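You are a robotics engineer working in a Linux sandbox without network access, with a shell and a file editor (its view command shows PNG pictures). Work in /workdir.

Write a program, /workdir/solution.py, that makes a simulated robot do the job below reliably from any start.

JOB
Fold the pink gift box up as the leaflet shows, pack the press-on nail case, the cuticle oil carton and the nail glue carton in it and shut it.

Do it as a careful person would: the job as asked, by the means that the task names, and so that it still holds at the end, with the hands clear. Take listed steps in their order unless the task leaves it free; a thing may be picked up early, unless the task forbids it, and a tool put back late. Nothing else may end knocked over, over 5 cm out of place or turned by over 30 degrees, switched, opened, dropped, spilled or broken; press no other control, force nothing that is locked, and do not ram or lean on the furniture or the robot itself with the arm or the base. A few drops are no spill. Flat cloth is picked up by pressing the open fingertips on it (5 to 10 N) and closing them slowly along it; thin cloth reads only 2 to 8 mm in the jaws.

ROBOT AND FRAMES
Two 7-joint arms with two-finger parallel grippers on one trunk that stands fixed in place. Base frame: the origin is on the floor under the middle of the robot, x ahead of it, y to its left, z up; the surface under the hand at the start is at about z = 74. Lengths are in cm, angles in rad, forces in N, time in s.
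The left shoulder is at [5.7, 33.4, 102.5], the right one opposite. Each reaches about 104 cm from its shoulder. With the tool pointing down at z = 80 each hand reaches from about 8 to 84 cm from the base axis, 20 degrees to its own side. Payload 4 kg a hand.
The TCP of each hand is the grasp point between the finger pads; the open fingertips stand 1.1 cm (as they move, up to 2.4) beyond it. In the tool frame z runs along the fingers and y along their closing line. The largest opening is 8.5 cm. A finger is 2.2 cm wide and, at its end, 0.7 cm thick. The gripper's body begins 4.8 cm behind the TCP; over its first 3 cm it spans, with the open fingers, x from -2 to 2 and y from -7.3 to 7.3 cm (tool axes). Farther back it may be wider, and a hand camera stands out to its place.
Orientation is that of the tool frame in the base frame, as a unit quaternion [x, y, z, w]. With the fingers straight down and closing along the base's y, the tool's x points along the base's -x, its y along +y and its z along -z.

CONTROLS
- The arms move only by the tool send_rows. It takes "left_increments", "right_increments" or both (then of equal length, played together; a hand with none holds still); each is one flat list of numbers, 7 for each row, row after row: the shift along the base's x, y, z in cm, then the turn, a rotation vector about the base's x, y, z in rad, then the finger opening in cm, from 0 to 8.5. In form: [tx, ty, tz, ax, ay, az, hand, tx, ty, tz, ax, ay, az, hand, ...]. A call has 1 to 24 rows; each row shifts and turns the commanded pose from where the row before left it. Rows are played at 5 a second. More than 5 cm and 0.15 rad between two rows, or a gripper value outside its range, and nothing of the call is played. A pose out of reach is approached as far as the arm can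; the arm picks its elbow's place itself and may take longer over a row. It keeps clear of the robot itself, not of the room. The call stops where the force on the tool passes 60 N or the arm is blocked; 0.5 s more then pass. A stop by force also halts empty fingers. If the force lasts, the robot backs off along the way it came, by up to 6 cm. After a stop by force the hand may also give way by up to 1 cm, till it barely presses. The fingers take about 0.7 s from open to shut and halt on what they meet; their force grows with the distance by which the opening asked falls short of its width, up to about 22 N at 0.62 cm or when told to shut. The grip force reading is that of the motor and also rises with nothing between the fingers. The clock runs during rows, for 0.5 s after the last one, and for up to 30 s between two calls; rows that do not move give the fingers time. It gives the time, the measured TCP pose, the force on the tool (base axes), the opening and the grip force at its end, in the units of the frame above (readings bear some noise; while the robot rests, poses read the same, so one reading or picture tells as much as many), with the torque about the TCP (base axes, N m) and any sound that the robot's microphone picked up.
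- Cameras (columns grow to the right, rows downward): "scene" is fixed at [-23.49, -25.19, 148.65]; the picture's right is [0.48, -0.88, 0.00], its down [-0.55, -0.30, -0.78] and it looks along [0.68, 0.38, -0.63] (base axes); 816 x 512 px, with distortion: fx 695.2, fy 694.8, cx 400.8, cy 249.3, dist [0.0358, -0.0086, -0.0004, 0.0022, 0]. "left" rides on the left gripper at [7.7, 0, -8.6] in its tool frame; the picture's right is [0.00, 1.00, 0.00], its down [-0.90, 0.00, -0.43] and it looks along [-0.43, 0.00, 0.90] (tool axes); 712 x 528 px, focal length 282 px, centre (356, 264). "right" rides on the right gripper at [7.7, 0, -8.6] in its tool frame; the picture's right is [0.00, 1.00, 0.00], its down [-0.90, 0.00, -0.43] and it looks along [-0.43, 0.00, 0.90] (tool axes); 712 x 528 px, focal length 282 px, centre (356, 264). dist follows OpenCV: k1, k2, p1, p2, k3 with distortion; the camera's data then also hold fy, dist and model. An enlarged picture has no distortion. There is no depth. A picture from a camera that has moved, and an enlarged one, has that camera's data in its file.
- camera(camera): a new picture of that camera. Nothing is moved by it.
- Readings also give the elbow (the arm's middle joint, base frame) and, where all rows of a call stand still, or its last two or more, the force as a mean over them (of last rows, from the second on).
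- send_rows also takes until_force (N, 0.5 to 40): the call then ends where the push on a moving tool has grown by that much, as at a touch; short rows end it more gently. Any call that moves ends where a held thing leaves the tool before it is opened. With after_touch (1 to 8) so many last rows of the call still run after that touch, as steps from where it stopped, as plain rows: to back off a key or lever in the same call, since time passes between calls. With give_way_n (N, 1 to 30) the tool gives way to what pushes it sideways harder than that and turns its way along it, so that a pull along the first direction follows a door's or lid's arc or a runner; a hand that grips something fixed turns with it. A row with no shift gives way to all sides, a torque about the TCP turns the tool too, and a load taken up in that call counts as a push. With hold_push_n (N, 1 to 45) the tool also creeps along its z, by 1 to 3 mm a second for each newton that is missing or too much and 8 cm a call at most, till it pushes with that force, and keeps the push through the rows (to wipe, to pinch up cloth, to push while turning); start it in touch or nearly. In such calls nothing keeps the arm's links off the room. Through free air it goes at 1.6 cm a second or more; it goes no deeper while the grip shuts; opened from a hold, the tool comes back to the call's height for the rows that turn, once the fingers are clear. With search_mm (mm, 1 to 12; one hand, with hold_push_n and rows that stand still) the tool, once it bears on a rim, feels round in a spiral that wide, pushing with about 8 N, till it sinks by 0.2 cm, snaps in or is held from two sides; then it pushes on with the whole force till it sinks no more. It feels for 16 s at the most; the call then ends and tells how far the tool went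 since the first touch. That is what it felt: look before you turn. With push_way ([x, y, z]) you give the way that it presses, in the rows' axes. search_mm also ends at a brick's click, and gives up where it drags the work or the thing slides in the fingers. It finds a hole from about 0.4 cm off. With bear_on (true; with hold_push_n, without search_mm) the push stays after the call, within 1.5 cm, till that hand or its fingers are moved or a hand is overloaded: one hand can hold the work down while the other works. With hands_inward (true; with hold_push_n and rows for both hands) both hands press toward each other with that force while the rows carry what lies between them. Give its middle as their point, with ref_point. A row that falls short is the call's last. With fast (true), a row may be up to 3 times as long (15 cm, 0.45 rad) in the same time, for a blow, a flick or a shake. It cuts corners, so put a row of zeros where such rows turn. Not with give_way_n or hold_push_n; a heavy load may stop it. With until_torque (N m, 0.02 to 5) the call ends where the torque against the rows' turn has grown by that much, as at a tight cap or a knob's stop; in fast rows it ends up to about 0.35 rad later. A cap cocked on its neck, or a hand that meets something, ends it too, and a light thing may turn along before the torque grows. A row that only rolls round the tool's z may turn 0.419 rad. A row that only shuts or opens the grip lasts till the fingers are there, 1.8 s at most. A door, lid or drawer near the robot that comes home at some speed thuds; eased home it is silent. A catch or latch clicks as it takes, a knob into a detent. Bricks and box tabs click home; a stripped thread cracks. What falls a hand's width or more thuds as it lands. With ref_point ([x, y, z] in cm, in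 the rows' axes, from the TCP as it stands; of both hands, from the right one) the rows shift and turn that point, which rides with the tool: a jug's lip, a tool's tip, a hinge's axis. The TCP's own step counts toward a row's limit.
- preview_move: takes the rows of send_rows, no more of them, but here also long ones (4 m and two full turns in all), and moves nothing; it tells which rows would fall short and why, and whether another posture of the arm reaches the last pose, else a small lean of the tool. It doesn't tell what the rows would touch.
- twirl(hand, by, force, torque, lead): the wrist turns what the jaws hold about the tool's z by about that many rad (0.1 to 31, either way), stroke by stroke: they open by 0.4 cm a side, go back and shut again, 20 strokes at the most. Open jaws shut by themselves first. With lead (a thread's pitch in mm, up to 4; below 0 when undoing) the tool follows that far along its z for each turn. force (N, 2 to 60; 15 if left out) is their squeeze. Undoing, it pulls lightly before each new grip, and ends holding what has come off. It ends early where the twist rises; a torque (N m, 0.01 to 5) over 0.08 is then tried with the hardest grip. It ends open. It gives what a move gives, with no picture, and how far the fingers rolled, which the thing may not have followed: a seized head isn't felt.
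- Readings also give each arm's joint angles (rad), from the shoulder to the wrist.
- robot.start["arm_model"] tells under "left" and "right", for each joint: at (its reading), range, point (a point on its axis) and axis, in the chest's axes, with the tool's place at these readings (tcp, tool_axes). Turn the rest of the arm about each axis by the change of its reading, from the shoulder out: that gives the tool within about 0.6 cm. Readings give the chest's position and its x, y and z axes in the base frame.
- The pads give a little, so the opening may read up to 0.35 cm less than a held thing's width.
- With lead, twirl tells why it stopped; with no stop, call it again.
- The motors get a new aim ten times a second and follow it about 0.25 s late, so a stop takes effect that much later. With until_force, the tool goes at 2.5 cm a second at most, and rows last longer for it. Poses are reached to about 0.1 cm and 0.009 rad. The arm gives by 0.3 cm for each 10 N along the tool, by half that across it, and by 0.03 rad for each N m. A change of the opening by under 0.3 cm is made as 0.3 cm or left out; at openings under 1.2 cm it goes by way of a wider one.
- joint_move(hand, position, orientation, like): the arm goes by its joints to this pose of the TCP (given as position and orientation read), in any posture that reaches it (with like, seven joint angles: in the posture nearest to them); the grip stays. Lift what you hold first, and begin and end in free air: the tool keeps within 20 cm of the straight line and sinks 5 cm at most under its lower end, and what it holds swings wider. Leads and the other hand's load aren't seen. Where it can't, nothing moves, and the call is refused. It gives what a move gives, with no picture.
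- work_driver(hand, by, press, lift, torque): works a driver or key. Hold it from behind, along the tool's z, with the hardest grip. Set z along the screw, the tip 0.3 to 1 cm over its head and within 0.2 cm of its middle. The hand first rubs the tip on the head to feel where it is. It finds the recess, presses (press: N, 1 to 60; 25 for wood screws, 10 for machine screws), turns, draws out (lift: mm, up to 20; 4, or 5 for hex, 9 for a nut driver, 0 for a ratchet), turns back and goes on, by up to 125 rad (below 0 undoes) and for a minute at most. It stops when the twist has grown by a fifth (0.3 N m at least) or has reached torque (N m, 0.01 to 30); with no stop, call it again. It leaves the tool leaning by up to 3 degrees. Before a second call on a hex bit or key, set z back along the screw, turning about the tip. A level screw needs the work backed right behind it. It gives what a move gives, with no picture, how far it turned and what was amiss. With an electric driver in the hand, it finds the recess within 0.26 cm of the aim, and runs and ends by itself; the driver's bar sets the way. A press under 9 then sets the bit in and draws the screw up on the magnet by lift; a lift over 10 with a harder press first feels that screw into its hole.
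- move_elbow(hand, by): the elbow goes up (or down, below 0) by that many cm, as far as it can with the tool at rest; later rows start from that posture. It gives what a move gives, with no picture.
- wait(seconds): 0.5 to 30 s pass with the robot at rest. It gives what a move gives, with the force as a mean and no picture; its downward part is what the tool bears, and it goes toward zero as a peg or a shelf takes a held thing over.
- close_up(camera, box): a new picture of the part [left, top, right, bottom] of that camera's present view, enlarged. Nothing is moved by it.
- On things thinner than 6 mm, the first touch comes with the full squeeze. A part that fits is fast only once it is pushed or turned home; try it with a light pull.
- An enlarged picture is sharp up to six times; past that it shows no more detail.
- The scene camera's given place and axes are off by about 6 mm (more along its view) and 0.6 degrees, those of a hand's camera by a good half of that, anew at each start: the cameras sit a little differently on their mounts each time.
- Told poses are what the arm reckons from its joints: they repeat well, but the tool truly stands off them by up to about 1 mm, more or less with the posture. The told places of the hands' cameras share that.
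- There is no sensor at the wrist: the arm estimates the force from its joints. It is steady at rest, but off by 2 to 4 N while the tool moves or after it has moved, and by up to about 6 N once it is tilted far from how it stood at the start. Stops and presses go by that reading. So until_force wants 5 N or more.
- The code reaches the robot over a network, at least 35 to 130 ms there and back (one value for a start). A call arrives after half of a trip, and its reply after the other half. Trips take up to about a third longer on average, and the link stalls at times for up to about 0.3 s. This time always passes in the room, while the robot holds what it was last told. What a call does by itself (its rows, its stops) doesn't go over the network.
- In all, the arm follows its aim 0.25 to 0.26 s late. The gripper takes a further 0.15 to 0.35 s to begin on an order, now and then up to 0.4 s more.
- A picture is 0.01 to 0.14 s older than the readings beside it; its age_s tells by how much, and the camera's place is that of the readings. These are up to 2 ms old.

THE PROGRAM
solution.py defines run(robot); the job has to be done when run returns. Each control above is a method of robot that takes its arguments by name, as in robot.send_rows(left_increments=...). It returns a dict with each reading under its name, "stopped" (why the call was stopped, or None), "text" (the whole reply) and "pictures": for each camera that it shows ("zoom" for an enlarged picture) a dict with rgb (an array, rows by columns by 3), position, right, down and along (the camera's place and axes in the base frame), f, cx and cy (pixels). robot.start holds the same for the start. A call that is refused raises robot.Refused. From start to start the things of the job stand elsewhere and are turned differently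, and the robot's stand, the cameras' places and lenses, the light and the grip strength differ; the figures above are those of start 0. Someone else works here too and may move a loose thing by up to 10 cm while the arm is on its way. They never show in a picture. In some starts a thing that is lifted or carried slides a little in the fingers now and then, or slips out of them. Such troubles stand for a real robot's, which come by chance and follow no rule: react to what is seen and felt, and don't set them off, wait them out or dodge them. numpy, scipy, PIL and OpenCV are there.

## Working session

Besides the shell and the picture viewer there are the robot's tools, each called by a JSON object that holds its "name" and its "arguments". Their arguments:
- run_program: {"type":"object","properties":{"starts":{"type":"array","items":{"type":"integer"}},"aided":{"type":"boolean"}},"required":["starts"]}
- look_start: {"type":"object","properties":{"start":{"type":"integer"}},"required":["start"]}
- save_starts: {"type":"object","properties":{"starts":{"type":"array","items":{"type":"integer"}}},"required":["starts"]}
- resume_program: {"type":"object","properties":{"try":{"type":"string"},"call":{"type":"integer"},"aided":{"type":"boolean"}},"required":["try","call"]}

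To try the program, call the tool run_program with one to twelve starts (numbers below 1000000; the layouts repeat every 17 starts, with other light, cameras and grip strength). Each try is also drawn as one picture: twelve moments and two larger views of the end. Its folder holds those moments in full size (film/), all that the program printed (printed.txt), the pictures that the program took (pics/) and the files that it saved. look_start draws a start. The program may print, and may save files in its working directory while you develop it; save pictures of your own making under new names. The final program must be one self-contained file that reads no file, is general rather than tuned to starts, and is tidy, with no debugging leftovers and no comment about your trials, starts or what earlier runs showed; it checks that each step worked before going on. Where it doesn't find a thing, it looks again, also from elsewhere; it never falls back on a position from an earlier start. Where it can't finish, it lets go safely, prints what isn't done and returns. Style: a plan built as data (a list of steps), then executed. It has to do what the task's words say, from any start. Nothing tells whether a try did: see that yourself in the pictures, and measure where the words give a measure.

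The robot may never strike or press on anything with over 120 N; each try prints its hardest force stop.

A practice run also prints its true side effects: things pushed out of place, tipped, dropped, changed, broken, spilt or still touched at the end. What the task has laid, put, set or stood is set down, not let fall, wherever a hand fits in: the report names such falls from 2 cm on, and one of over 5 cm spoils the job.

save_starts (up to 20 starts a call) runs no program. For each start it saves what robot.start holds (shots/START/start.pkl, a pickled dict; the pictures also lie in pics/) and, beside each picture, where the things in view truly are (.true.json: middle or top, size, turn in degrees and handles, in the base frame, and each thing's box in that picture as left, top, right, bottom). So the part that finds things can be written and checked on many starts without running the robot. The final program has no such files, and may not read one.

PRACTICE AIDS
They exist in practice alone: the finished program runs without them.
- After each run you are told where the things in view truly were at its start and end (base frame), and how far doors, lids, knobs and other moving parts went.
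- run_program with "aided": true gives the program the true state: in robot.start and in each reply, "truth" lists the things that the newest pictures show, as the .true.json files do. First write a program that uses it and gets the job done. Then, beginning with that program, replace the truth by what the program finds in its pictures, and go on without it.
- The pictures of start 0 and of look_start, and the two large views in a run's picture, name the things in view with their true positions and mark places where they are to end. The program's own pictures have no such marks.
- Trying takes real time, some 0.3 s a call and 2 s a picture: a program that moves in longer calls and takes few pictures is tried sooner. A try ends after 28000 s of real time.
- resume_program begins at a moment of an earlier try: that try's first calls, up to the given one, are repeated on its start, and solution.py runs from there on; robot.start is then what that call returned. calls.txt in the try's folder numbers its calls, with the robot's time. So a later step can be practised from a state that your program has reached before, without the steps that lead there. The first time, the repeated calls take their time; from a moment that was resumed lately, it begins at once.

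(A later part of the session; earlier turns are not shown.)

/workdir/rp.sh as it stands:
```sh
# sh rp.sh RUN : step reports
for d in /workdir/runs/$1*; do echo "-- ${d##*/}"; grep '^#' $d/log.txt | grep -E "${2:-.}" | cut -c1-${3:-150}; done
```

```bash
cd /workdir; cat src/f_stances.py src/g_job.py src/h_fold.py
```

```text
def holding(hand, y=0.0, x=3.3):
    return Stance(hand, x * hand, y, outward(hand), 25, outward(hand))


def side_stances(hand):
    """A hand at the edge of the side wall next to it, and the other one holding the flat box down."""
    return [Stance(hand, 14.4 * hand, 0, outward(-hand)), Stance(-hand, -3 * hand, 0, 90, 21, outward(-hand))]


FRONT_HOLDER = Stance(LEFT, -1.2, 2.8, 180, 28, 152)
TRAY_STANCES = [
    side_stances(LEFT)[0], side_stances(RIGHT)[0], holding(LEFT), holding(RIGHT),
    *(Stance(hand, 11.5 * hand, y, outward(-hand), 12, outward(hand)) for hand in NAMES for y in (-9.5, 9.5)),
    Stance(RIGHT, 0.5, -17.2, 90), Stance(RIGHT, 4.5, -13, 180, 25, -45), Stance(LEFT, -4.3, -5, 180, 18, 180), FRONT_HOLDER,
]
TRAY_HOLDER = Stance(RIGHT, 1, -6.4, 90, 25, -90)
FLAP_HOLDER = Stance(RIGHT, 0.5, 13.5, 0, 25, -20)
LID_STANCES = [
    *(Stance(hand, 13.2 * hand, 17.3, outward(-hand)) for hand in NAMES), holding(LEFT, 17.3), holding(RIGHT, 17.3),
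    Stance(LEFT, 0, -8.4, 90), Stance(LEFT, 0, 27.2, 90), FLAP_HOLDER,
    Stance(RIGHT, 10.5, 3, 90, 18, 90), Stance(RIGHT, 8.2, 0.5, 90, 26, -90), Stance(RIGHT, -4, 0, 90), TRAY_HOLDER,
]


# ---------------------------------------------------------------- keeping track of the work

class Job:
    """The robot and what it knows of the box and the room."""

    def __init__(self, robot):
        self.arms = Arms(robot)
        self.cameras = {hand: Camera() for hand in NAMES}
        self.box = Box(Frame(45, 15, -90), {}, "floor")
        self.room = None
        self.holder = RIGHT
        self.attempt = 0
        self.views = []

    @contextmanager
    def tolerating(self, doing):
        """Reports what goes wrong instead of passing it on."""
        try:
            yield
        except (Trouble, self.arms.robot.Refused) as trouble:
            print(f"{doing}: {trouble}")

    def view(self, hand):
        return View(self.cameras[hand], self.arms.picture(hand), self.arms, hand)

    def place_hands(self, poses):
        """Stations both hands, first the one that makes way for the other."""
        leftward = poses[LEFT].point[1] > self.arms.aim[LEFT].point[1]
        for hand in (LEFT, RIGHT) if leftward else (RIGHT, LEFT):
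            self.arms.station(hand, poses[hand])

    def lookout(self, hand):
        """The pose from which a hand's camera sees the whole box."""
        corners = np.vstack(self.box.faces(self.box.frame.to_base((0, 0, 100))))
        x, y, _ = (corners.min(axis=0) + corners.max(axis=0)) / 2
        return Frame(min(x, 56), y, -90).pose((13.5 * hand, 0, 22), facing(outward(-hand), 20, outward(hand)))

    def retire(self, hand):
        """Takes a hand up and out to its lookout."""
        arms, lookout = self.arms, self.lookout(hand)
        arms.rise(hand, 10)
        arms.move(hand, [arms.aim[hand]._replace(point=lookout.point, opening=0.0)], step=4.5)
        arms.station(hand, lookout)

    def withdraw(self):
        """Takes both hands to their lookouts, last the one that holds the box down."""
        for hand in -self.holder, self.holder:
            aim, lookout = self.arms.aim[hand], self.lookout(hand)
            if math.dist(aim.point, lookout.point) > 3 or abs(roll(hand, aim) - roll(hand, lookout)) > 10:
                for _ in range(3):
                    with self.tolerating(f"withdrawing the {NAMES[hand]} hand"):
                        self.arms.let_go(hand)
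                        self.retire(hand)
                        break

    def come(self, hand, pose):
        """Brings a hand from its lookout to a pose over the work."""
        self.arms.swing(hand, self.arms.aim[hand]._replace(axes=pose.axes, opening=pose.opening))
        self.arms.move(hand, [pose], step=4.5)

    def views_from(self, poses):
        self.place_hands(poses)
        return [self.view(hand) for hand in NAMES]

    def overlook(self, ahead):
        """Pictures of the whole table from high up."""
        return self.views_from({hand: BASE.pose((ahead, 3 - 17 * hand, 40), facing(180)) for hand in NAMES})

    def survey(self):
        """Finds the box, learns how the cameras sit and maps the table."""
        self.arms.play({hand: [Pose(np.r_[aim.point[:2], TABLE + 40], aim.axes, 0.0)]
                        for hand, aim in self.arms.aim.items()}, step=4.5)
        for ahead in 40, 46, 35:
            views = self.overlook(ahead)
            self.box = search(self.box, views)
            views += self.views_from({LEFT: BASE.pose((ahead + 10, max(18, self.box.frame.y + 6), 34), facing(0)),
                                      RIGHT: BASE.pose((ahead + 6, -4, 34), facing(0))})
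            self.box = fit(search(self.box, views), views)[0]
            views += self.views_from({hand: self.lookout(hand) for hand in NAMES})
            self.box, quality = fit(fit(self.box, views)[0], views, cameras=list(self.cameras.values()))
            if quality > 0.8:
                self.room = Room(views[:4], self.box)
                return
        raise Trouble("the box is not to be seen")

    def recognise(self, guesses, creases):
        """Tells whether the lookouts show the box in one of these shapes, and if so measures it and these creases."""
        self.views = [self.view(hand) for hand in NAMES]
        for place in (lambda box: box, lambda box: search(box, self.views)):
            box = min((refit(place(guess), self.views)[0] for guess in guesses), key=lambda box: mismatch(box, self.views))
            box, quality = refit(scan(box, self.views, creases), self.views, creases)
            if quality > 0.55:
                self.box = box
                return True
        return False

    def look(self, hoped, creases):
        """Measures the box, which is either as hoped or as before. Where it is not seen, looks for it from high up."""
        before = self.box.folded({name: self.box.angles.get(name, 0) for name in creases})
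        guesses = [hoped] if hoped == before else [hoped, before]
        if self.recognise(guesses, creases):
            return
        for ahead in 40, 46:
            views = self.overlook(ahead)
            guesses = [search(guess, views) for guess in guesses]
            self.box = self.box._replace(frame=min(guesses, key=lambda box: mismatch(box, views)).frame)
            self.place_hands({hand: self.lookout(hand) for hand in NAMES})
            if self.recognise(guesses, creases):
                return
        raise Trouble("the box does not look as it should")

    def hold(self, frame, stance, height=CARD, force=30):
        """Presses a hand on the box, then makes sure that the box lies where it was seen."""
        hand, x, y, *axes = stance
        self.holder = hand
        self.come(hand, frame.pose((x, y, height + 7), facing(*axes)))
        self.arms.move(hand, [frame.pose((x, y, height + 5), facing(*axes))])
        if not self.arms.lower(hand, frame.pose((x, y, height - 1.2), facing(*axes)), height + 1.2):
            raise Trouble("the box is not under the hand")
        self.arms.bear(hand, force + min(10, 4 * self.attempt))
        self.confirm(-hand)

    def confirm(self, hand):
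        """Makes sure with one hand's camera that the box lies where it was last seen."""
        box, quality = refit(self.box, [self.view(hand)])
        if quality < 0.5 or math.dist(box.frame[:2], self.box.frame[:2]) > 0.8:
            raise Trouble("the box has moved")
        self.box = box


# ---------------------------------------------------------------- folding

def upright(frame):
    """The box frame, turned half round if that puts its right on the robot's right."""
    return frame if sin(frame.yaw) < 0 else frame.child(0, 0, 180)


def lift_edge(job, hand, crease, length, edge=1):
    """Presses the side of the fingertips against a flat panel's edge, harder at each try, and wipes it up."""
    arms, axes = job.arms, facing(90 + 90 * edge)
    press = min(1.9, 1.3 + 0.17 * job.attempt)

    def at(out, up):
        return crease.pose((out, 0, up), axes, edge=edge)

    job.come(hand, at(length + 0.9, 7))
    arms.move(hand, [at(length + 0.9, 3), at(length + 0.9, 1)])
    if not arms.lower(hand, at(length + 0.9, -1), 0.25, step=0.25):
        raise Trouble("something lies by the panel's edge")
    table = crease.tip(arms.measured(hand))[2]
    arms.feel(hand, at(length - 1.5, table + 0.02), step=0.2)
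    reach = crease.tip(arms.measured(hand), edge)[0]
    arc = [at(reach * cos(angle) - press * np.interp(angle, (0, 20, 50), (1, 1.15, 0.7)),
              table + reach * sin(angle) - 0.0002 * angle ** 2) for angle in (0, *range(0, 49, 4))]
    arms.move(hand, [at(reach - press / 2, table)] + arc)


def fold_up(job, hand, panel, crease, length, top, edge=1):
    """Raises a panel and folds it over so far that it springs back to where it belongs."""
    radius = 0.7 * length

    def at(angle):
        axes = facing(90 + 90 * edge, np.interp(angle, (50, 110), (0, 15 * (edge > 0))), 0)
        return crease.pose((radius * cos(angle) + 0.15 * sin(angle), 0, 0.15 + radius * sin(angle) - 0.15 * cos(angle)),
                           axes, edge=edge)

    def outside(up):
        return crease.pose((length + 0.9, 0, up), facing(90 + 90 * edge), edge=edge)

    if job.box.angles.get(panel, 0) < 30:
        lift_edge(job, hand, crease, length, edge)
    else:
        job.come(hand, outside(7))
        job.arms.move(hand, [outside(1), at(25), at(55)])
    job.arms.move(hand, [at(90)], step=0.4)
    job.arms.move(hand, [at(angle) for angle in np.linspace(95, top, 2 + int((top - 95) / 12))], still=2)
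    job.arms.wait(3)
    job.arms.move(hand, [at(angle) for angle in np.linspace(top, 75, 6)] + [outside(8)])


def fold_side(job, side):
    hand = side if upright(job.box.frame) is job.box.frame else -side
    other_is_up = job.box.angles.get(f"{NAMES[-side]} side", 0) > 45
    job.hold(upright(job.box.frame), holding(-hand) if other_is_up else side_stances(hand)[1])
    fold_up(job, hand, f"{NAMES[side]} side", job.box.frame.child(8.15 * side, 0, outward(side)), 4.27, 172)


def grip_wall(arms, hand, pose):
    """Lowers the open fingers round a side wall and shuts them."""
    if not all(arms.feel(hand, pose, step=0.5) for _ in range(2)):
        arms.shift(hand, opening=0.0, still=4)
        if arms.width(hand) > 0.08:
            return
    raise Trouble("the side wall is not between the fingers")


def has_room(job, side, stances):
    return math.dist(job.room.best_place(job.box, stances), job.box.frame) < 2.5


def slide(job, side, stances):
    """Takes the box by a raised side wall and slides it to where the hands have room for these stances."""
    if has_room(job, side, stances):
        return
    arms, route = job.arms, job.room.route(job.box, job.room.best_place(job.box, stances))
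    job.holder = RIGHT

    def grip(frame, camera, up=2.0, opening=0.0):
        return frame.pose((8.2 * side, 0, up), facing(camera), opening)

    camera = min((90, -90), key=lambda camera: max(abs(roll(LEFT, grip(frame, camera))) for frame in route))
    arms.move(RIGHT, [BASE.pose((42, min(frame.y for frame in route) - 36, 22), arms.aim[RIGHT].axes)], step=4.5)
    job.come(LEFT, grip(route[0], camera, 7, 4))
    grip_wall(arms, LEFT, grip(route[0], camera, 2.3, 4))
    arms.move(LEFT, [grip(frame, camera) for frame in route[1:]], step=1.5)
    job.box = job.box._replace(frame=Frame(*route[-1]))
    arms.shift(LEFT, opening=3.0, still=3)


def fold_ears(job, hand):
    """Swings both ears of a side wall inward, then sets that wall upright again."""
    arms, axes = job.arms, facing(outward(-hand), 12, outward(hand))
    job.hold(job.box.frame, holding(-hand))

    def at(end, angle, gap=0.0, up=1.6):
        along, normal = np.array([-sin(angle), end * cos(angle)]), np.array([cos(angle), end * sin(angle)])
        finger = 1.1 * abs(normal[0]) + 1.27 * abs(normal[1]) - min(0.15 * normal[0], 0.57 * normal[0])
        x, y = (8.25, 5.8 * end) + 3.3 * along + (0.15 + finger + gap) * normal
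        return job.box.frame.pose((hand * x, y, up), axes)

    def beside(x, up):
        return job.box.frame.pose((hand * x, 0, up), axes, edge=1)

    job.come(hand, at(-1, -40, 1, 7.6))
    for end, name in (-1, "front"), (1, "back"):
        start = min(-40, job.box.angles[f"{NAMES[hand]} {name} ear"] - 8)
        inward = [at(end, angle) for angle in np.linspace(start, 160, 18)]
        arms.move(hand, [at(end, start, 1, 7.6), at(end, start, 1)] + inward, still=2)
        arms.wait(3)
        arms.move(hand, [at(end, angle) for angle in np.linspace(160, 70, 6)] + [at(end, 65, 1), at(end, 65, 1, 7.6)])
    arms.move(hand, [beside(10.5, 8), beside(10.5, 2.8), beside(7.9, 2.8)], step=1.5)
    arms.wait(2)
    arms.move(hand, [beside(10.5, 2.8)])


def on_inner_wall(raised, bent, along):
    """The y and z of a point on the inner wall's outer face, the front wall raised and the inner wall bent from it."""
    def way(angle):
        return np.array([-cos(angle), sin(angle)])

    return (np.array([-6.15, 0.15]) + 4.31 * way(raised) + 0.69 * way(raised + bent / 4)
            + along * way(raised + bent) + 0.15 * way(raised + bent - 90))


def raise_front_wall(job):
    """Lifts the front strip by its edge, bends it along the wall's top and stands the wall up."""
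    job.hold(job.box.frame, FRONT_HOLDER)

    def at(y, z, lean=20):
        return job.box.frame.pose((0.8, y, z), pitched(facing(90), lean), edge=1)

    if job.box.angles.get("front wall", 0) < 12:
        lift_edge(job, RIGHT, job.box.frame.child(0.8, -11.15, -90), 4.07)
    else:
        job.come(RIGHT, at(-16.5, 9, 0))
        job.arms.move(RIGHT, [at(-16.5, 1, 0), at(-13.3, 1.5, 0)])
    job.arms.move(RIGHT, [at(-12.5, 3.0, 0), at(-12, 3.25, 0), at(-11.2, 3.5, 0)], step=0.4)
    job.arms.move(RIGHT, [at(*on_inner_wall(raised, 70, 2.6)) for raised in (15, 30, 45, 60, 75, 87)], step=0.6)
    job.arms.wait(2)
    job.arms.move(RIGHT, [at(*on_inner_wall(70, 65, 2.6)), at(*on_inner_wall(45, 50, 2.6)), at(-14, 8)])


def lock_front_wall(job):
    """Rolls the inner wall over the ears, pinches the double wall and presses its tabs into the floor."""
    arms = job.arms
    job.hold(job.box.frame, FRONT_HOLDER)
    frame, axes = job.box.frame, facing(180, 25, 0)

    def jaws(y, z, opening, lean=0):
        tip = (4.3, y - opening / 2 * cos(lean), z - opening / 2 * sin(lean))
        return frame.pose(tip, pitched(axes, lean), opening)

    def rolling(raised, bent, lean):
        y, z = on_inner_wall(raised, bent, 3.4)
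        return jaws(y, z, (y + 6.1) / cos(lean) if bent > 90 else 4.0, lean)

    def helper(y, z, opening):
        return frame.pose((-4.3, y, z), facing(180, 18, 180), opening)

    def presser(z):
        return frame.pose((4.1, -5.6, z), pitched(facing(90, 10, 0), -8))

    if job.box.angles["wall top"] + job.box.angles.get("inner wall", 0) < 80:
        path = [jaws(-14, 5.5, 4.0, 15)] + [rolling(*stage) for stage in (
            (25, 40, 15), (45, 42, 15), (60, 45, 20), (75, 50, 25), (87, 58, 30), (90, 75, 30), (90, 90, 30))]
    else:
        path = [jaws(-1.7 - behind, 6.2, 5.5, 35) for behind in (5, 0)]
    job.come(RIGHT, path[0]._replace(point=path[0].point + (0, 0, 4)))
    arms.move(RIGHT, path[:1], still=2)
    arms.move(RIGHT, path[1:], step=0.6)
    for pose in rolling(90, 105, 24), rolling(90, 120, 14), rolling(90, 135, 6), jaws(-4, 2.5, 2.1), jaws(-4.8, 2.4, 1.3):
        arms.move(RIGHT, [pose], step=0.6, still=2)
    if arms.width(RIGHT) > 2.5:
        raise Trouble("the inner wall does not go down")
    arms.rise(LEFT, 7)
    arms.move(LEFT, [frame.pose((-8, -2, 10), facing(180, 18, 180), 6), helper(-4.7, 7, 6), helper(-4.7, 0.85, 6)])
    arms.move(LEFT, [helper(-4.6, 0.85, 3.8)])
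    for lift in 0, 0.2, 0.4:
        arms.move(LEFT, [helper(-5.1, 0.85, 2.4)], still=2)
        arms.play({LEFT: [helper(-5.8, 0.85 + lift, 0)], RIGHT: [jaws(-5.8, 2.4 + lift, 0)]}, still=5)
        if max(map(arms.width, NAMES)) < 1.15:
            break
        arms.move(RIGHT, [jaws(-4.1, 2.4, 2.1)], still=2)
    arms.move(RIGHT, [jaws(-4.3, 2.4, 3)], still=2)
    arms.move(RIGHT, [jaws(-4.3, 7, 3)])
    arms.move(RIGHT, [presser(7), presser(5.8)])
    arms.lower(RIGHT, presser(3.6), 5.4, step=0.25)
    arms.shift(LEFT, opening=1.25, still=2)
    arms.bear(RIGHT, 35)
    arms.shift(LEFT, opening=0.0, still=3)
    arms.wait(2)
    job.holder = RIGHT
    arms.move(LEFT, [helper(-4.7, 0.85, 6)], still=3)


def tabs_are_home(job):
    return job.arms.clicks >= 2


def crease_back_wall(job):
    """Holds the lid flat and tips the tray up over the back wall's crease."""
    job.hold(job.box.frame, holding(RIGHT, 18, 1))

    def at(tilt, into=0.3, up=0.0):
        tip = np.array([-0.8, 6.15, 0.15 + up]) + pitched(np.array([0, into - 12.45, 3.0]), -tilt)
        return job.box.frame.pose(tip, pitched(facing(90), 10 - tilt / 4.5), edge=1)

    start = job.box.angles.get("back wall", 0) * (job.box.base == "back wall")
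    job.come(LEFT, at(start, -1, 6))
    job.arms.move(LEFT, [at(start, -1), at(start)])
    job.arms.move(LEFT, [at(tilt) for tilt in np.linspace(start + 5, 92, 18)], step=1.2)
    job.arms.wait(3)
    job.arms.move(LEFT, [at(tilt) for tilt in np.linspace(92, 50, 8)] + [at(45, -2), at(45, -2, 3)], step=1.5)


def fold_wing(job, hand):
    job.hold(job.box.frame, holding(-hand, 17.3, 2.5))
    fold_up(job, hand, f"{NAMES[hand]} wing", job.box.frame.child(7.7 * hand, 17.3, outward(hand)), 3.5, 166)


def fold_flap(job):
    job.hold(job.box.frame, FLAP_HOLDER)
    fold_up(job, LEFT, "flap", job.box.frame.child(-0.3, 21.72, 90), 3.48, 104, edge=-1)


def set_tray_down(job):
    """Takes the tipped tray by its side wall and lays it flat, which raises the back wall and the lid."""
    arms, tipped = job.arms, job.box.angles["back wall"]

    def at(tilt, opening, back=0.0):
        axes = pitched(facing(90), 26 - tilt)
        tip = np.array([0, 6.15, 0.15]) + pitched(np.array([8.15, -5.6, 1.9]), -tilt) - back * axes[:, 2]
        return job.box.frame.pose(tip, axes, opening)

    job.come(RIGHT, at(tipped, 4, 7))
    grip_wall(arms, RIGHT, at(tipped, 4, 0.3))
    arms.move(RIGHT, [at(tilt, 0) for tilt in np.linspace(tipped, 0, 8)])
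    arms.shift(RIGHT, opening=3.0, still=3)
```

```bash
cd /workdir; cat src/i_pack.py src/j_shut.py src/k_plan.py
```

```text
# ---------------------------------------------------------------- packing

Thing = namedtuple("Thing", "name width length slot hue marks mark_size border least_likeness")
THINGS = [
    Thing("press-on nail case", 4.8, 8.8, -3.9, "bright", 1.63 * np.arange(-2, 3), (3.45, 1.1), 0.65, 0.6),
    Thing("cuticle oil carton", 2.2, 8.4, 1.0, "yellow", [0], (2.2, 8.4), 1.2, 0.5),
    Thing("nail glue carton", 2.8, 7.0, 4.9, "green", [0], (2.8, 7.0), 1.2, 0.5),
]
BOARD = 0.8
SLOT_Y = 0.3
GRAIN = 0.25


def likeness(view, thing, frame, bottom, reach=0):
    """How well the marks that stand out on a thing fit the picture, on a grid of places round this frame."""
    def grid(extra):
        across, along = (extra + int((size / 2 + thing.border) / GRAIN) for size in (width, length + np.ptp(thing.marks)))
        return GRAIN * np.mgrid[-across:across + 1, -along:along + 1]

    def mean(image, weights):
        return cv2.matchTemplate(image, np.float32(weights / weights.size), cv2.TM_CCORR)

    width, length = thing.mark_size
    x, y = grid(0)
    look = np.minimum(width / 2 - np.abs(x), length / 2 - np.abs(y[..., None] - thing.marks).min(axis=2))
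    look = np.clip(look / GRAIN, -1, 1)
    x, y = grid(reach)
    top = sample(view.hues[thing.hue], view.project(frame.to_base(np.dstack([x, y, np.full(x.shape, bottom + 1)]))))
    variance = mean(top ** 2, np.ones_like(look)) - mean(top, np.ones_like(look)) ** 2
    return mean(top, (look - look.mean()) / look.std()) / np.sqrt(variance + 0.06 ** 2)


def spot(view, thing, bottom, near, radius):
    """The frame, with y along its length, of a thing that lies at this height near a place, or None."""
    def cost(place):
        return -likeness(view, thing, Frame(*place), bottom).item()

    places, reach = [], int(radius / GRAIN)
    for frame in (Frame(*near[:2], yaw) for yaw in range(0, 180, 10)):
        along, across = cv2.minMaxLoc(likeness(view, thing, frame, bottom, reach))[3]
        places.append(np.array(frame.child((across - reach) * GRAIN, (along - reach) * GRAIN)))
    place = settle(cost, min(places, key=cost), 80, size=0.3)
    return Frame(*place) if -cost(place) > thing.least_likeness else None


def in_box(job, thing):
    """The frame of a thing that the lookouts last showed in the box, or None."""
    for view in job.views:
        frame = spot(view, thing, CARD, job.box.frame, 8)
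        if frame and np.all(np.abs(job.box.frame.from_base(frame.to_base((0, 0, 0)))[:2]) < (8, 6)):
            return frame
    return None


def find(job, thing):
    """Looks over the table from one place after another till the thing is seen."""
    for x, y in (42, -20), (42, -32), (42, -7), (52, -16), (32, -16):
        job.arms.station(RIGHT, BASE.pose((x, y, 24), facing(90, 8, -90)))
        frame = spot(job.view(RIGHT), thing, BOARD, (x, y + 8), 22)
        if frame:
            return frame
    raise Trouble(f"the {thing.name} is not to be seen")


def gaps(view, thing, frame):
    """How much room the cartons leave on each side of a thing's middle part."""
    others = sum(view.hues[other.hue] for other in THINGS[1:] if other is not thing) > 0.12
    x, y, _ = frame.from_base(view.on_plane(np.argwhere(without_specks(others, 80))[:, ::-1], BOARD)).T
    return {side: (side * x[(side * x > 0) & (np.abs(y) < 1.8)]).min(initial=20) - thing.width / 2 for side in NAMES}


def drag(arms, frame, by):
    """Presses lightly on a thing's top and draws it sideways."""
    arms.move(RIGHT, [frame.pose((0, 0, 5), facing(90))])
    arms.lower(RIGHT, frame.pose((0, 0, 1), facing(90)), 3.2)
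    arms.bear(RIGHT, 7)
    arms.shift(RIGHT, by * heading(frame.yaw), step=0.4, still=1)
    arms.rise(RIGHT, 6)


def approach(job, thing):
    """Brings the open hand over a thing, dragging that off a close neighbour. Returns its frame."""
    frame = in_box(job, thing) or find(job, thing)
    frame = frame._replace(yaw=wrap(frame.yaw + 75, 180) - 75)
    for back in 1.5, 3.5, 0.5, 2.5:
        job.arms.swing(RIGHT, frame.pose((0, -back, 13), facing(90), thing.width + 1.5))
        view = job.view(RIGHT)
        before, found = frame, spot(view, thing, BOARD, frame, 11)
        if found:
            frame = found._replace(yaw=before.yaw + wrap(found.yaw - before.yaw, 180))
        if found and math.dist(before[:2], found[:2]) < 2:
            side, gap = min(gaps(view, thing, frame).items(), key=lambda pair: pair[1])
            if gap > 2.4:
                return frame
            drag(job.arms, frame, side * (gap - 3.2))
            frame = frame.child(side * (gap - 3.2), 0)
    raise Trouble(f"the {thing.name} has moved")


def pick(job, thing):
    """Takes a thing across its width. Returns how far below the TCP its bottom then is."""
    arms, frame = job.arms, approach(job, thing)

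    def at(height):
        return frame.pose((0, 0, height), facing(90), thing.width)._replace(opening=thing.width + 1.5)

    arms.move(RIGHT, [at(7), at(5.5)])
    if not arms.lower(RIGHT, at(-1), BOARD + 0.5):
        raise Trouble(f"the fingers do not get round the {thing.name}")
    arms.move(RIGHT, [at(BASE.tip(arms.measured(RIGHT))[2] + 0.55)])
    arms.shift(RIGHT, opening=thing.width - 0.45, still=4)
    if not arms.holds(RIGHT):
        raise Trouble(f"the {thing.name} is not between the fingers")
    return overhang(thing.width) + 0.55


def pack(job, thing):
    """Carries a thing low over the table and the side wall and sets it down in the box."""
    arms, depth = job.arms, pick(job, thing)

    def at(x, bottom, y=0.0):
        point = job.box.frame.to_base((x, SLOT_Y + y, bottom + depth))
        return Pose(point, spin(job.box.frame.yaw) @ facing(90), arms.aim[RIGHT].opening)

    def carry(path):
        arms.move(RIGHT, path, step=2.5)
        if not arms.holds(RIGHT):
            raise Trouble(f"the {thing.name} has slipped from the fingers")

    x, y, _ = job.box.frame.from_base(arms.aim[RIGHT].point)
    height = 3.7 if x > 14 else 5.3
    carry([arms.aim[RIGHT]._replace(point=np.r_[arms.aim[RIGHT].point[:2], TABLE + height + depth])])
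    if x > 8:
        carry([at(14, height)])
        job.confirm(LEFT)
        carry([at(12.5, 5.3)])
    point, axes, _ = arms.aim[RIGHT]
    held = spot(job.view(RIGHT), thing, 5.3, point, 4)
    off_centre = (held.to_base((0, 0, 0)) - point) @ axes[:, 0] if held else 0
    for y in np.array([0, -1.1, 1.1]) - off_centre:
        carry([at(thing.slot, 5.3, y)])
        if arms.lower(RIGHT, at(thing.slot, -0.5, y), 2.6):
            arms.shift(RIGHT, (0, 0, 0.1), opening=thing.width + 0.45, still=3)
            return
        arms.rise(RIGHT, 5.8)
    raise Trouble(f"the {thing.name} does not go into the box")


def is_packed(job, thing):
    frame = in_box(job, thing)
    if frame is None:
        return False
    corners = job.box.frame.from_base(frame.to_base(
        [(x * thing.width / 2, y * thing.length / 2, 0) for x in (-1, 1) for y in (-1, 1)]))
    return np.all(np.abs(corners[:, :2] - (thing.slot, SLOT_Y)) < (thing.width / 2 + 1, 5.6))


# ---------------------------------------------------------------- shutting

def on_lid(wall, lid, along, off=CARD / 2):
    """The y and z of a point on the lid's outer face, with the back wall and the lid at these angles."""
    def way(angle):
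        return heading(angle)[:2]

    return np.array([6.15, 0.15]) + 4.29 * way(wall) + along * way(wall + lid) + off * way(wall + lid - 90)


def on_flap(lid, flap):
    """The y and z of a point on the flap's outer face, with the back wall upright."""
    return on_lid(90, lid, 11.28, 0) + 2.4 * heading(90 + lid + flap)[:2] + CARD / 2 * heading(lid + flap)[:2]


def tuck_flap(job):
    """One hand swings the lid over from behind while the other steers the flap in behind the front wall."""
    arms = job.arms
    job.hold(job.box.frame, TRAY_HOLDER, height=4.3, force=25)
    frame, wall, lid = job.box.frame, job.box.angles["back wall"], job.box.angles.get("lid", 0)

    def behind(y, z, lean=27, edge=-1):
        return frame.pose((-1.2, y, z), about((0, 1, 0), -20) @ pitched(facing(90), -lean), edge=edge)

    def upon(lid, along):
        return behind(*on_lid(90, lid, along, 0), edge=1)

    def before(y, z, lean=12, aside=18):
        return frame.pose((1.2, y, z), about((0, 1, 0), aside) @ pitched(facing(90), lean), edge=1)

    if wall + lid < 80:
        path = [behind(*on_lid(wall - 5, lid, 11.28) + (1, up), 0) for up in (8, -1)]
        path += [behind(*on_lid(tilt, max(lid, bend), 11.28) + (0.05, -1), 0)
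                 for tilt, bend in ((60, 10), (75, 12), (88, 14)) if tilt > wall]
    else:
        path = [behind(*on_lid(wall, lid, 6, 2.5) + (2, up)) for up in (8, 0)]
        path += [behind(*on_lid(tilt, lid, 6)) for tilt in np.linspace(wall, 90, 4)]
    job.come(LEFT, path[0])
    arms.move(LEFT, path[1:2])
    arms.move(LEFT, path[2:] + [behind(*on_lid(90, bend, along, 0), lean) for bend, along, lean in (
        (22, 7, 10), (32, 4, 20), (45, 2.6, 27)) if bend > lid] + [upon(63, -0.5)], step=1)
    arms.bear(LEFT, 30)
    job.holder = LEFT
    arms.move(RIGHT, [before(-5.8, 4.9, 25, 0), before(-9.5, 5.3, 25, 0), before(-9, 11.5), before(*on_flap(63, 0))])
    arms.move(RIGHT, [before(*on_flap(63, flap) - (0, down)) for flap, down in (
        (25, 0), (50, 0.3), (70, 0.9), (85, 1.25), (104, 1.25))], step=0.4)
    arms.move(RIGHT, [before(-4.8, 5.1)], step=0.3)
    arms.bear(RIGHT, 20)
    arms.move(LEFT, [upon(*stage) for stage in ((65, 1), (68, 4.5), (78, 4.5), (88, 4.5))], step=0.4, still=2)
    arms.move(RIGHT, [before(-5.2, 5.4), before(-7, 5.6), before(-8, 10)])
    arms.move(LEFT, [upon(lid, 4.5) for lid in (100, 60)], step=0.3)


def press_lid(job):
    """Presses the lid down between the walls."""
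    def at(height):
        return job.box.frame.pose((0, -2.5, height), facing(90))

    job.come(RIGHT, at(11))
    job.arms.move(RIGHT, [at(4.3)], step=0.6)
    job.arms.bear(RIGHT, 20)
    job.arms.move(RIGHT, [at(7)], step=0.5)


def is_shut(job):
    """Looks at the box from the side to see whether the lid lies level with the walls."""
    job.arms.move(RIGHT, [job.box.frame.pose((19, 0, 11), facing(180, 38, 0))])
    views = [job.view(RIGHT)]
    job.retire(RIGHT)
    gaps = np.arange(0, 30, 2)
    costs = [mismatch(job.box.folded({"back wall": 88, "lid": 92 - gap, "flap": 88}), views) for gap in gaps]
    return gaps[np.argmin(costs)] < 6


# ---------------------------------------------------------------- the plan

Crease = namedtuple("Crease", "least usual")
Step = namedtuple("Step", "name action arguments creases base check", defaults=((), {}, "floor", None))
ATTEMPTS = 6


def plan(job):
    """The steps of the leaflet, beginning with the side wall that has more room."""
    frame = upright(job.box.frame)
    hand = min(NAMES, key=lambda hand: job.room.awkwardness(frame, side_stances(hand))[0])
    first = hand if frame is job.box.frame else -hand

    def side(side, ears):
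        return {f"{NAMES[side]} side": Crease(84, 88), f"{NAMES[side]} front ear": ears, f"{NAMES[side]} back ear": ears}

    return [
        Step(f"raising the {NAMES[first]} side", fold_side, (first,), side(first, Crease(-90, -30))),
        Step("making room for the tray", slide, (first, TRAY_STANCES), check=has_room),
        Step(f"raising the {NAMES[-first]} side", fold_side, (-first,), side(-first, Crease(-90, -30))),
        Step("folding in the left ears", fold_ears, (LEFT,), side(LEFT, Crease(65, 85))),
        Step("folding in the right ears", fold_ears, (RIGHT,), side(RIGHT, Crease(65, 85))),
        Step("raising the front wall", raise_front_wall, (), {"front wall": Crease(28, 42), "wall top": Crease(8, 35)}),
        Step("locking the front wall", lock_front_wall, (),
             {"front wall": Crease(83, 89), "wall top": Crease(0, 93), "inner wall": Crease(0, 87)}, check=tabs_are_home),
        Step("making room for the lid", slide, (RIGHT, LID_STANCES), check=has_room),
        Step("creasing the back wall", crease_back_wall, (), {"back wall": Crease(34, 44)}, "back wall"),
        Step("folding the left wing", fold_wing, (LEFT,), {"left wing": Crease(86, 93)}, "back wall"),
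        Step("folding the flap", fold_flap, (), {"flap": Crease(44, 55)}, "back wall"),
        Step("folding the right wing", fold_wing, (RIGHT,), {"right wing": Crease(86, 93)}, "back wall"),
        Step("setting the tray down", set_tray_down, (), {"back wall": Crease(25, 44)}),
        *(Step(f"packing the {thing.name}", pack, (thing,), check=is_packed) for thing in THINGS),
        Step("tucking the flap in", tuck_flap, (), {"back wall": Crease(78, 88), "lid": Crease(68, 88), "flap": Crease(-90, 88)}),
        Step("pressing the lid home", press_lid, check=is_shut),
    ]


def worked(job, step):
    """Looks at the box and tells whether the step is done, its creases allowed to fall a degree shorter at each try."""
    usual = {name: crease.usual for name, crease in step.creases.items()}
    job.look(job.box.folded(usual)._replace(base=step.base), list(usual))
    folded = all(job.box.angles[name] >= crease.least - job.attempt for name, crease in step.creases.items())
    return folded and job.box.base == step.base and (not step.check or step.check(job, *step.arguments))


def carry_out(job, step):
    """Does a step, again and again if need be, till it is seen to be done."""
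    for job.attempt in range(ATTEMPTS):
        with job.tolerating(step.name):
            step.action(job, *step.arguments)
        job.withdraw()
        if worked(job, step):
            return
        print(f"{step.name}: not done yet")
    raise Trouble(f"{step.name} did not work")


def run(robot):
    job = Job(robot)
    steps = None
    try:
        job.survey()
        steps = plan(job)
        while steps:
            carry_out(job, steps[0])
            del steps[0]
        print("The box is folded, packed and shut.")
    except (Trouble, robot.Refused) as trouble:
        with job.tolerating("letting go"):
            job.withdraw()
        print(f"Giving up: {trouble}.")
        print("Not done:", ", ".join(step.name for step in steps) if steps else "the whole job")
```

```bash
cd /workdir; cat debug.py off.py; sh rp.sh 087_start116365; sh rp.sh 087_start127133
```

```text
# ======== development only
import pickle, sys, time, traceback
sys.path.insert(0, '/workdir')
from clear import gap as _gap
np.set_printoptions(precision=2, suppress=True, linewidth=170)
_SH={'left side':'Ls','right side':'Rs','left front ear':'Lfe','right front ear':'Rfe','left back ear':'Lbe','right back ear':'Rbe','front wall':'fw','wall top':'wt','inner wall':'iw','back wall':'bw','lid':'lid','flap':'flap','left wing':'Lw','right wing':'Rw'}
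_TN={'flap':'lid flap','left wing':'left lid wing','right wing':'right lid wing'}
class Spy:
    def __init__(s, r):
        s.r=r; s.start=r.start; s.Refused=r.Refused; s.n=0; s.T={}; s.log=[]; s.views=[]; s.gap=(9,0); s.prev={}; s.fmax=(0,0); s.last=r.start; s.states={}; s.step=''; s.heard=''; s.first=None
        s.note(r.start)
    def note(s,r):
        s.T.update({t['name']:t for t in r.get('truth',[])})
    def __getattr__(s,name):
        f=getattr(s.r,name)
        def call(**k):
            try: r=f(**k)
            except s.Refused as e:
                s.log.append(f'{s.n} REFUSED {name} {e}'); print('  refused',name,str(e)[:150]); raise
            s.n+=1; s.note(r)
            if 'left_position' in r:
                s.last=r; P={h:(np.array(r[h+'_position']),Rotation.from_quat(r[h+'_orientation']).as_matrix(),max(0,r[h+'_grip_width'])) for h in ('left','right')}
                g=_gap(P['left'],P['right']) if np.linalg.norm(P['left'][0]-P['right'][0])<25 else 9
                s.gap=min(s.gap,(round(g,1),s.n))
                F=JOB.box.frame if JOB else BASE; txt=''
                for h in P:
                    if h+'_increments' in k or k.get('hand')==h or name=='wait':
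                        fo=spin(-F.yaw)@r[h+'_wrist_force']; s.fmax=max(s.fmax,(round(np.linalg.norm(fo)),s.n))
                        txt+=f" {h[0]}{F.tip(Pose(*P[h]))} F{np.round(fo,0)} w{r[h+'_grip_width']}/{r[h+'_grip_force']} q{np.round(r[h+'_joint angles'],1).tolist()}"
                extra=[l for l in r['text'].split('\n') if 'heard' in l or 'short' in l or 'reach' in l]
                st=sys._getframe(1); names=[]
                while st: names.append(st.f_code.co_name); st=st.f_back
                s.log.append(f"{s.n} {'<'.join(n for n in names[:5] if n not in ('play','move','carry_out','<lambda>'))} {txt} gap{g:.1f} {r['stopped'] or ''} {extra or ''}")
                if extra and 'heard' in extra[0]: s.heard=getattr(s,'heard','')+f' {s.n}:'+extra[0][7:]
            return r
        return call
JOB=None
Arms.force=lambda s,h:s.read(h,'wrist_force')
_view=Job.view
def view(job,hand):
    v=_view(job,hand); s=job.arms.robot
    s.views.append(dict(n=s.n,step=s.step,hand=hand,reading={k:x for k,x in job.arms.reading.items() if k not in('pictures','truth')},aim={h:tuple(a) for h,a in job.arms.aim.items()},truth=dict(s.T),box=(tuple(job.box.frame),dict(job.box.angles),job.box.base),err=job.cameras[hand].error.copy(),by=sys._getframe(1).f_code.co_name))
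    return v
Job.view=view
def report(job,tag):
    s=job.arms.robot; out=''
    for k,v in _SH.items():
        t=s.T.get('pink gift box '+_TN.get(k,k)); e=job.box.angles.get(k,0)
        now=(round(t['now']) if t else None,round(e))
        p=s.prev.get(k,(0 if t else None,0))
        if abs(now[1]-p[1])>1 or t and abs(now[0]-(p[0] or 0))>1: s.prev[k]=now; out+=f' {v}={now[0]}/{now[1]}' if t else f' {v}~{now[1]}'
    b=s.T.get('pink gift box'); F=job.box.frame
    if b:
        c=np.array(b['centre']) if job.box.base=='floor' else None
        out+=f" err{F.from_base(c)[:2] if c is not None else ''}{wrap(b['yaw']-F.yaw):.0f}"
    if tag.startswith('pack'):
        for th in THINGS:
            if th.name in tag and th.name in s.T: t=s.T[th.name]; out+=f" item{F.from_base(t['centre'])}{wrap(t['yaw']-F.yaw+90*(th.width<4),180):.0f}"
    s.log.append(f"#{s.n} {tag[:22]}:{out} @{F.x:.0f},{F.y:.0f},{F.yaw:.0f} g{s.gap} F{s.fmax}{getattr(s,'heard','')}".replace('np.float64',''))
    if s.gap[0]<0.6 or s.fmax[0]>45 or RESUME: print(s.log[-1])
    s.gap=(9,0); s.fmax=(0,0); s.heard=''
    s.states[s.n]=dict(box=(tuple(job.box.frame),dict(job.box.angles),job.box.base),err={h:c.error for h,c in job.cameras.items()},room=job.room and job.room.__dict__,aim={h:tuple(a) for h,a in job.arms.aim.items()},extra={k:v for k,v in job.__dict__.items() if k in ('things',)},next=tag,clicks=job.arms.clicks,first=s.__dict__.get('first'))
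_carry=carry_out
def carry_out(job,step):
    global JOB
    JOB=job; s=job.arms.robot; s.step=step.name
    if RESUME and SKIP[0]:
        if step.name==RESUME['next']: SKIP[0]=False
        return
    if STOP and step.name.startswith(STOP): raise SystemExit
    s.log.append('== '+step.name)
    try: _carry(job,step)
    finally: report(job,step.name)
_survey=Job.survey
def survey(job):
    global JOB
    JOB=job
    if RESUME and SKIP[0]:
        R=RESUME; job.box=Box(Frame(*R['box'][0]),R['box'][1],R['box'][2]); job.room=Room.__new__(Room); job.room.__dict__=R['room']
        for h in NAMES: job.cameras[h].error=R['err'][h]; job.arms.aim[h]=Pose(*R['aim'][h]) if math.dist(R['aim'][h][0],job.arms.aim[h].point)<0.3 else job.arms.aim[h]
        job.arms.clicks=R.get('clicks',2); job.arms.robot.n=FROM[1]; job.arms.robot.first=R['first']; job.views=[job.view(h) for h in NAMES]
        return
    _survey(job); report(job,'survey')
Job.survey=survey
RESUME=None; SKIP=[True]
def _when(f): return float(([l for l in open(f'/workdir/runs/{f[0]}/calls.txt') if l.split()[0]==str(f[1])]+['0 0'])[0].split()[1])
_STATES={f:pickle.load(open(f'/workdir/runs/{f[0]}/dbg.pkl','rb'))['states'][f[1]] for f in FROMS}
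_run=run
def run(robot):
    global FROM,RESUME
    if FROMS: FROM=min(FROMS,key=lambda f:abs(_when(f)-robot.start['t'])); RESUME=_STATES[FROM]
    s=Spy(robot); t=time.time()
    try: _run(s)
    except SystemExit: pass
    except Exception: print(''.join(traceback.format_exc().splitlines(True)[-5:]))
    finally:
        open('log.txt','w').write('\n'.join(s.log)); pickle.dump(dict(views=s.views,states=s.states),open('dbg.pkl','wb'))
        print(f"calls {s.n} t {s.last['t']:.0f} real {time.time()-t:.0f}")
def probe(tag='',names=('front wall','wall top','inner wall','left side','right side','left front ear','right front ear'),zoom=None):
    s=JOB.arms.robot; r=s.r.camera(camera='scene'); s.note(r); r2=s.r.camera(camera='left'); s.note(r2); A=JOB.arms; F=JOB.box.frame
    print(tag,' '.join(f"{_SH[k]}{s.T['pink gift box '+_TN.get(k,k)]['now']:.0f}" for k in names if 'pink gift box '+_TN.get(k,k) in s.T),f"R{F.tip(A.measured(RIGHT,A.width(RIGHT)))} w{A.width(RIGHT)} F{np.round(spin(-F.yaw)@A.force(RIGHT))}")
import pickle,time,glob,os,sys
for f in sorted(glob.glob('/workdir/src/*.py')): exec(compile(open(f).read(),f,'exec'))
np.set_printoptions(precision=2,suppress=True,linewidth=170)
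class FakeRobot:
    def __init__(s,r): s.start=r
def mkview(cams,h,r):
    A=Arms(FakeRobot(r)); return View(cams[h],r['pictures'][NAMES[h]],A,h)
def draw(v,shape=None):
    im=np.clip(v.rgb*190,0,255).astype(np.uint8)[...,::-1].copy(); im[~v.seen]//=2
    if shape is not None:
        for o in v.outlines(shape): cv2.polylines(im,[np.int32(o*16)],True,(0,160,0),1,cv2.LINE_AA,4)
    return im
def tile(ims,cols,w=None,out='/workdir/pics/s.png'):
    if w: ims=[cv2.resize(i,(w,int(i.shape[0]*w/i.shape[1])),interpolation=cv2.INTER_AREA) for i in ims]
    ims=ims+[ims[0]*0]*(-len(ims)%cols)
    cv2.imwrite(out,np.vstack([np.hstack(ims[k:k+cols]) for k in range(0,len(ims),cols)]))
import json
from PIL import Image
class FakeArms(Arms):
    def __init__(s,reading,aim): s.reading=reading; s.aim={h:Pose(*a) for h,a in aim.items()}
def load(run):
    d=glob.glob(f'/workdir/runs/{run}*')[0]; D=pickle.load(open(d+'/dbg.pkl','rb')); D['dir']=d
    files=sorted(f for f in glob.glob(d+'/pics/*.png') if not f.split('/')[-1].startswith('000') and ('left' in f or 'right' in f))
    files.sort(key=lambda f:int(f.split('/')[-1].split('_')[0]))
    for m,f in zip(D['views'][::-1],files[::-1]): m['file']=f
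    return D
def getview(m,err=None):
    p=json.load(open(m['file'][:-4]+'.json')); p['rgb']=np.array(Image.open(m['file']).convert('RGB'))
    c=Camera(); c.error=m['err'] if err is None else err
    return View(c,p,FakeArms(m['reading'],m['aim']),m['hand'])
def getbox(m): return Box(Frame(*m['box'][0]),m['box'][1],m['box'][2])
TN={'flap':'lid flap','left wing':'left lid wing','right wing':'right lid wing'}
def truebox(m):
    T=m['truth']; A={k:T['pink gift box '+TN.get(k,k)]['now'] for k in PANELS if 'pink gift box '+TN.get(k,k) in T}; b=T['pink gift box']
    if b['tilt']<20: return Box(Frame(*b['centre'][:2],b['yaw']),A,'floor')
    c=np.array(T['pink gift box back wall']['pivot'])-spin(b['yaw'])@[0,6.15,0]
    return Box(Frame(*c[:2],b['yaw']),A,'back wall')
-- 087_start116365
#13 survey: @42,19,216 g(9, 0) F(3, 3)
#37 raising the right side: Rs~88 Rfe~-31 Rbe~-32 @43,19,215 g((2.5), 28) F(32, 18)
#133 making room for the tr: @45,11,275 g(9, 0) F(4, 129)
-- 087_start127133
#13 survey: @40,2,45 g(9, 0) F(3, 10)
#37 raising the right side: Rs~89 Rfe~-37 Rbe~-39 @40,2,45 g((2.4), 28) F(33, 18)
#54 making room for the tr: @48,1,-90 g(9, 0) F(6, 44)
#78 raising the left side: Ls~89 Lfe~-38 Lbe~-38 @48,1,-90 g((3.1), 69) F(32, 69)
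#104 folding in the left ea: Lfe~86 Lbe~84 @48,1,-90 g((1.2), 91) F(33, 83)
#130 folding in the right e: Rs~91 Rfe~86 Rbe~85 @48,1,-90 g((1.2), 114) F(33, 109)
#155 raising the front wall: fw~37 wt~38 @49,0,-89 g((3.8), 145) F(33, 136)
#194 locking the front wall: fw~89 wt~93 iw~87 @49,0,-89 g((1.6), 186) F(36, 183) 186:click, click
#210 making room for the li: @40,2,-85 g(9, 0) F(3, 206)
#230 creasing the back wall: bw~45 @40,2,-85 g((2.8), 220) F(32, 215)
#254 folding the left wing: Lw~95 @40,2,-85 g((2.1), 245) F(33, 245)
#278 folding the flap: flap~56 @40,2,-85 g((2.1), 268) F(33, 259)
#303 folding the right wing: Rw~94 @40,2,-85 g((2.0), 294) F(32, 294)
#314 setting the tray down: bw~42 @40,2,-85 g(9, 0) F(6, 308)
#340 packing the press-on n: @40,2,-85 g((3.9), 330) F(3, 336)
#361 packing the cuticle oi: @40,2,-85 g((5.5), 354) F(4, 357)
#382 packing the nail glue : @40,2,-85 g(9, 0) F(4, 367)
#409 tucking the flap in: bw~89 lid~90 flap~50 @41,2,-84 g((2.8), 399) F(29, 394)
#438 pressing the lid home: @40,2,96 g((6.1), 412) F(21, 413)
```

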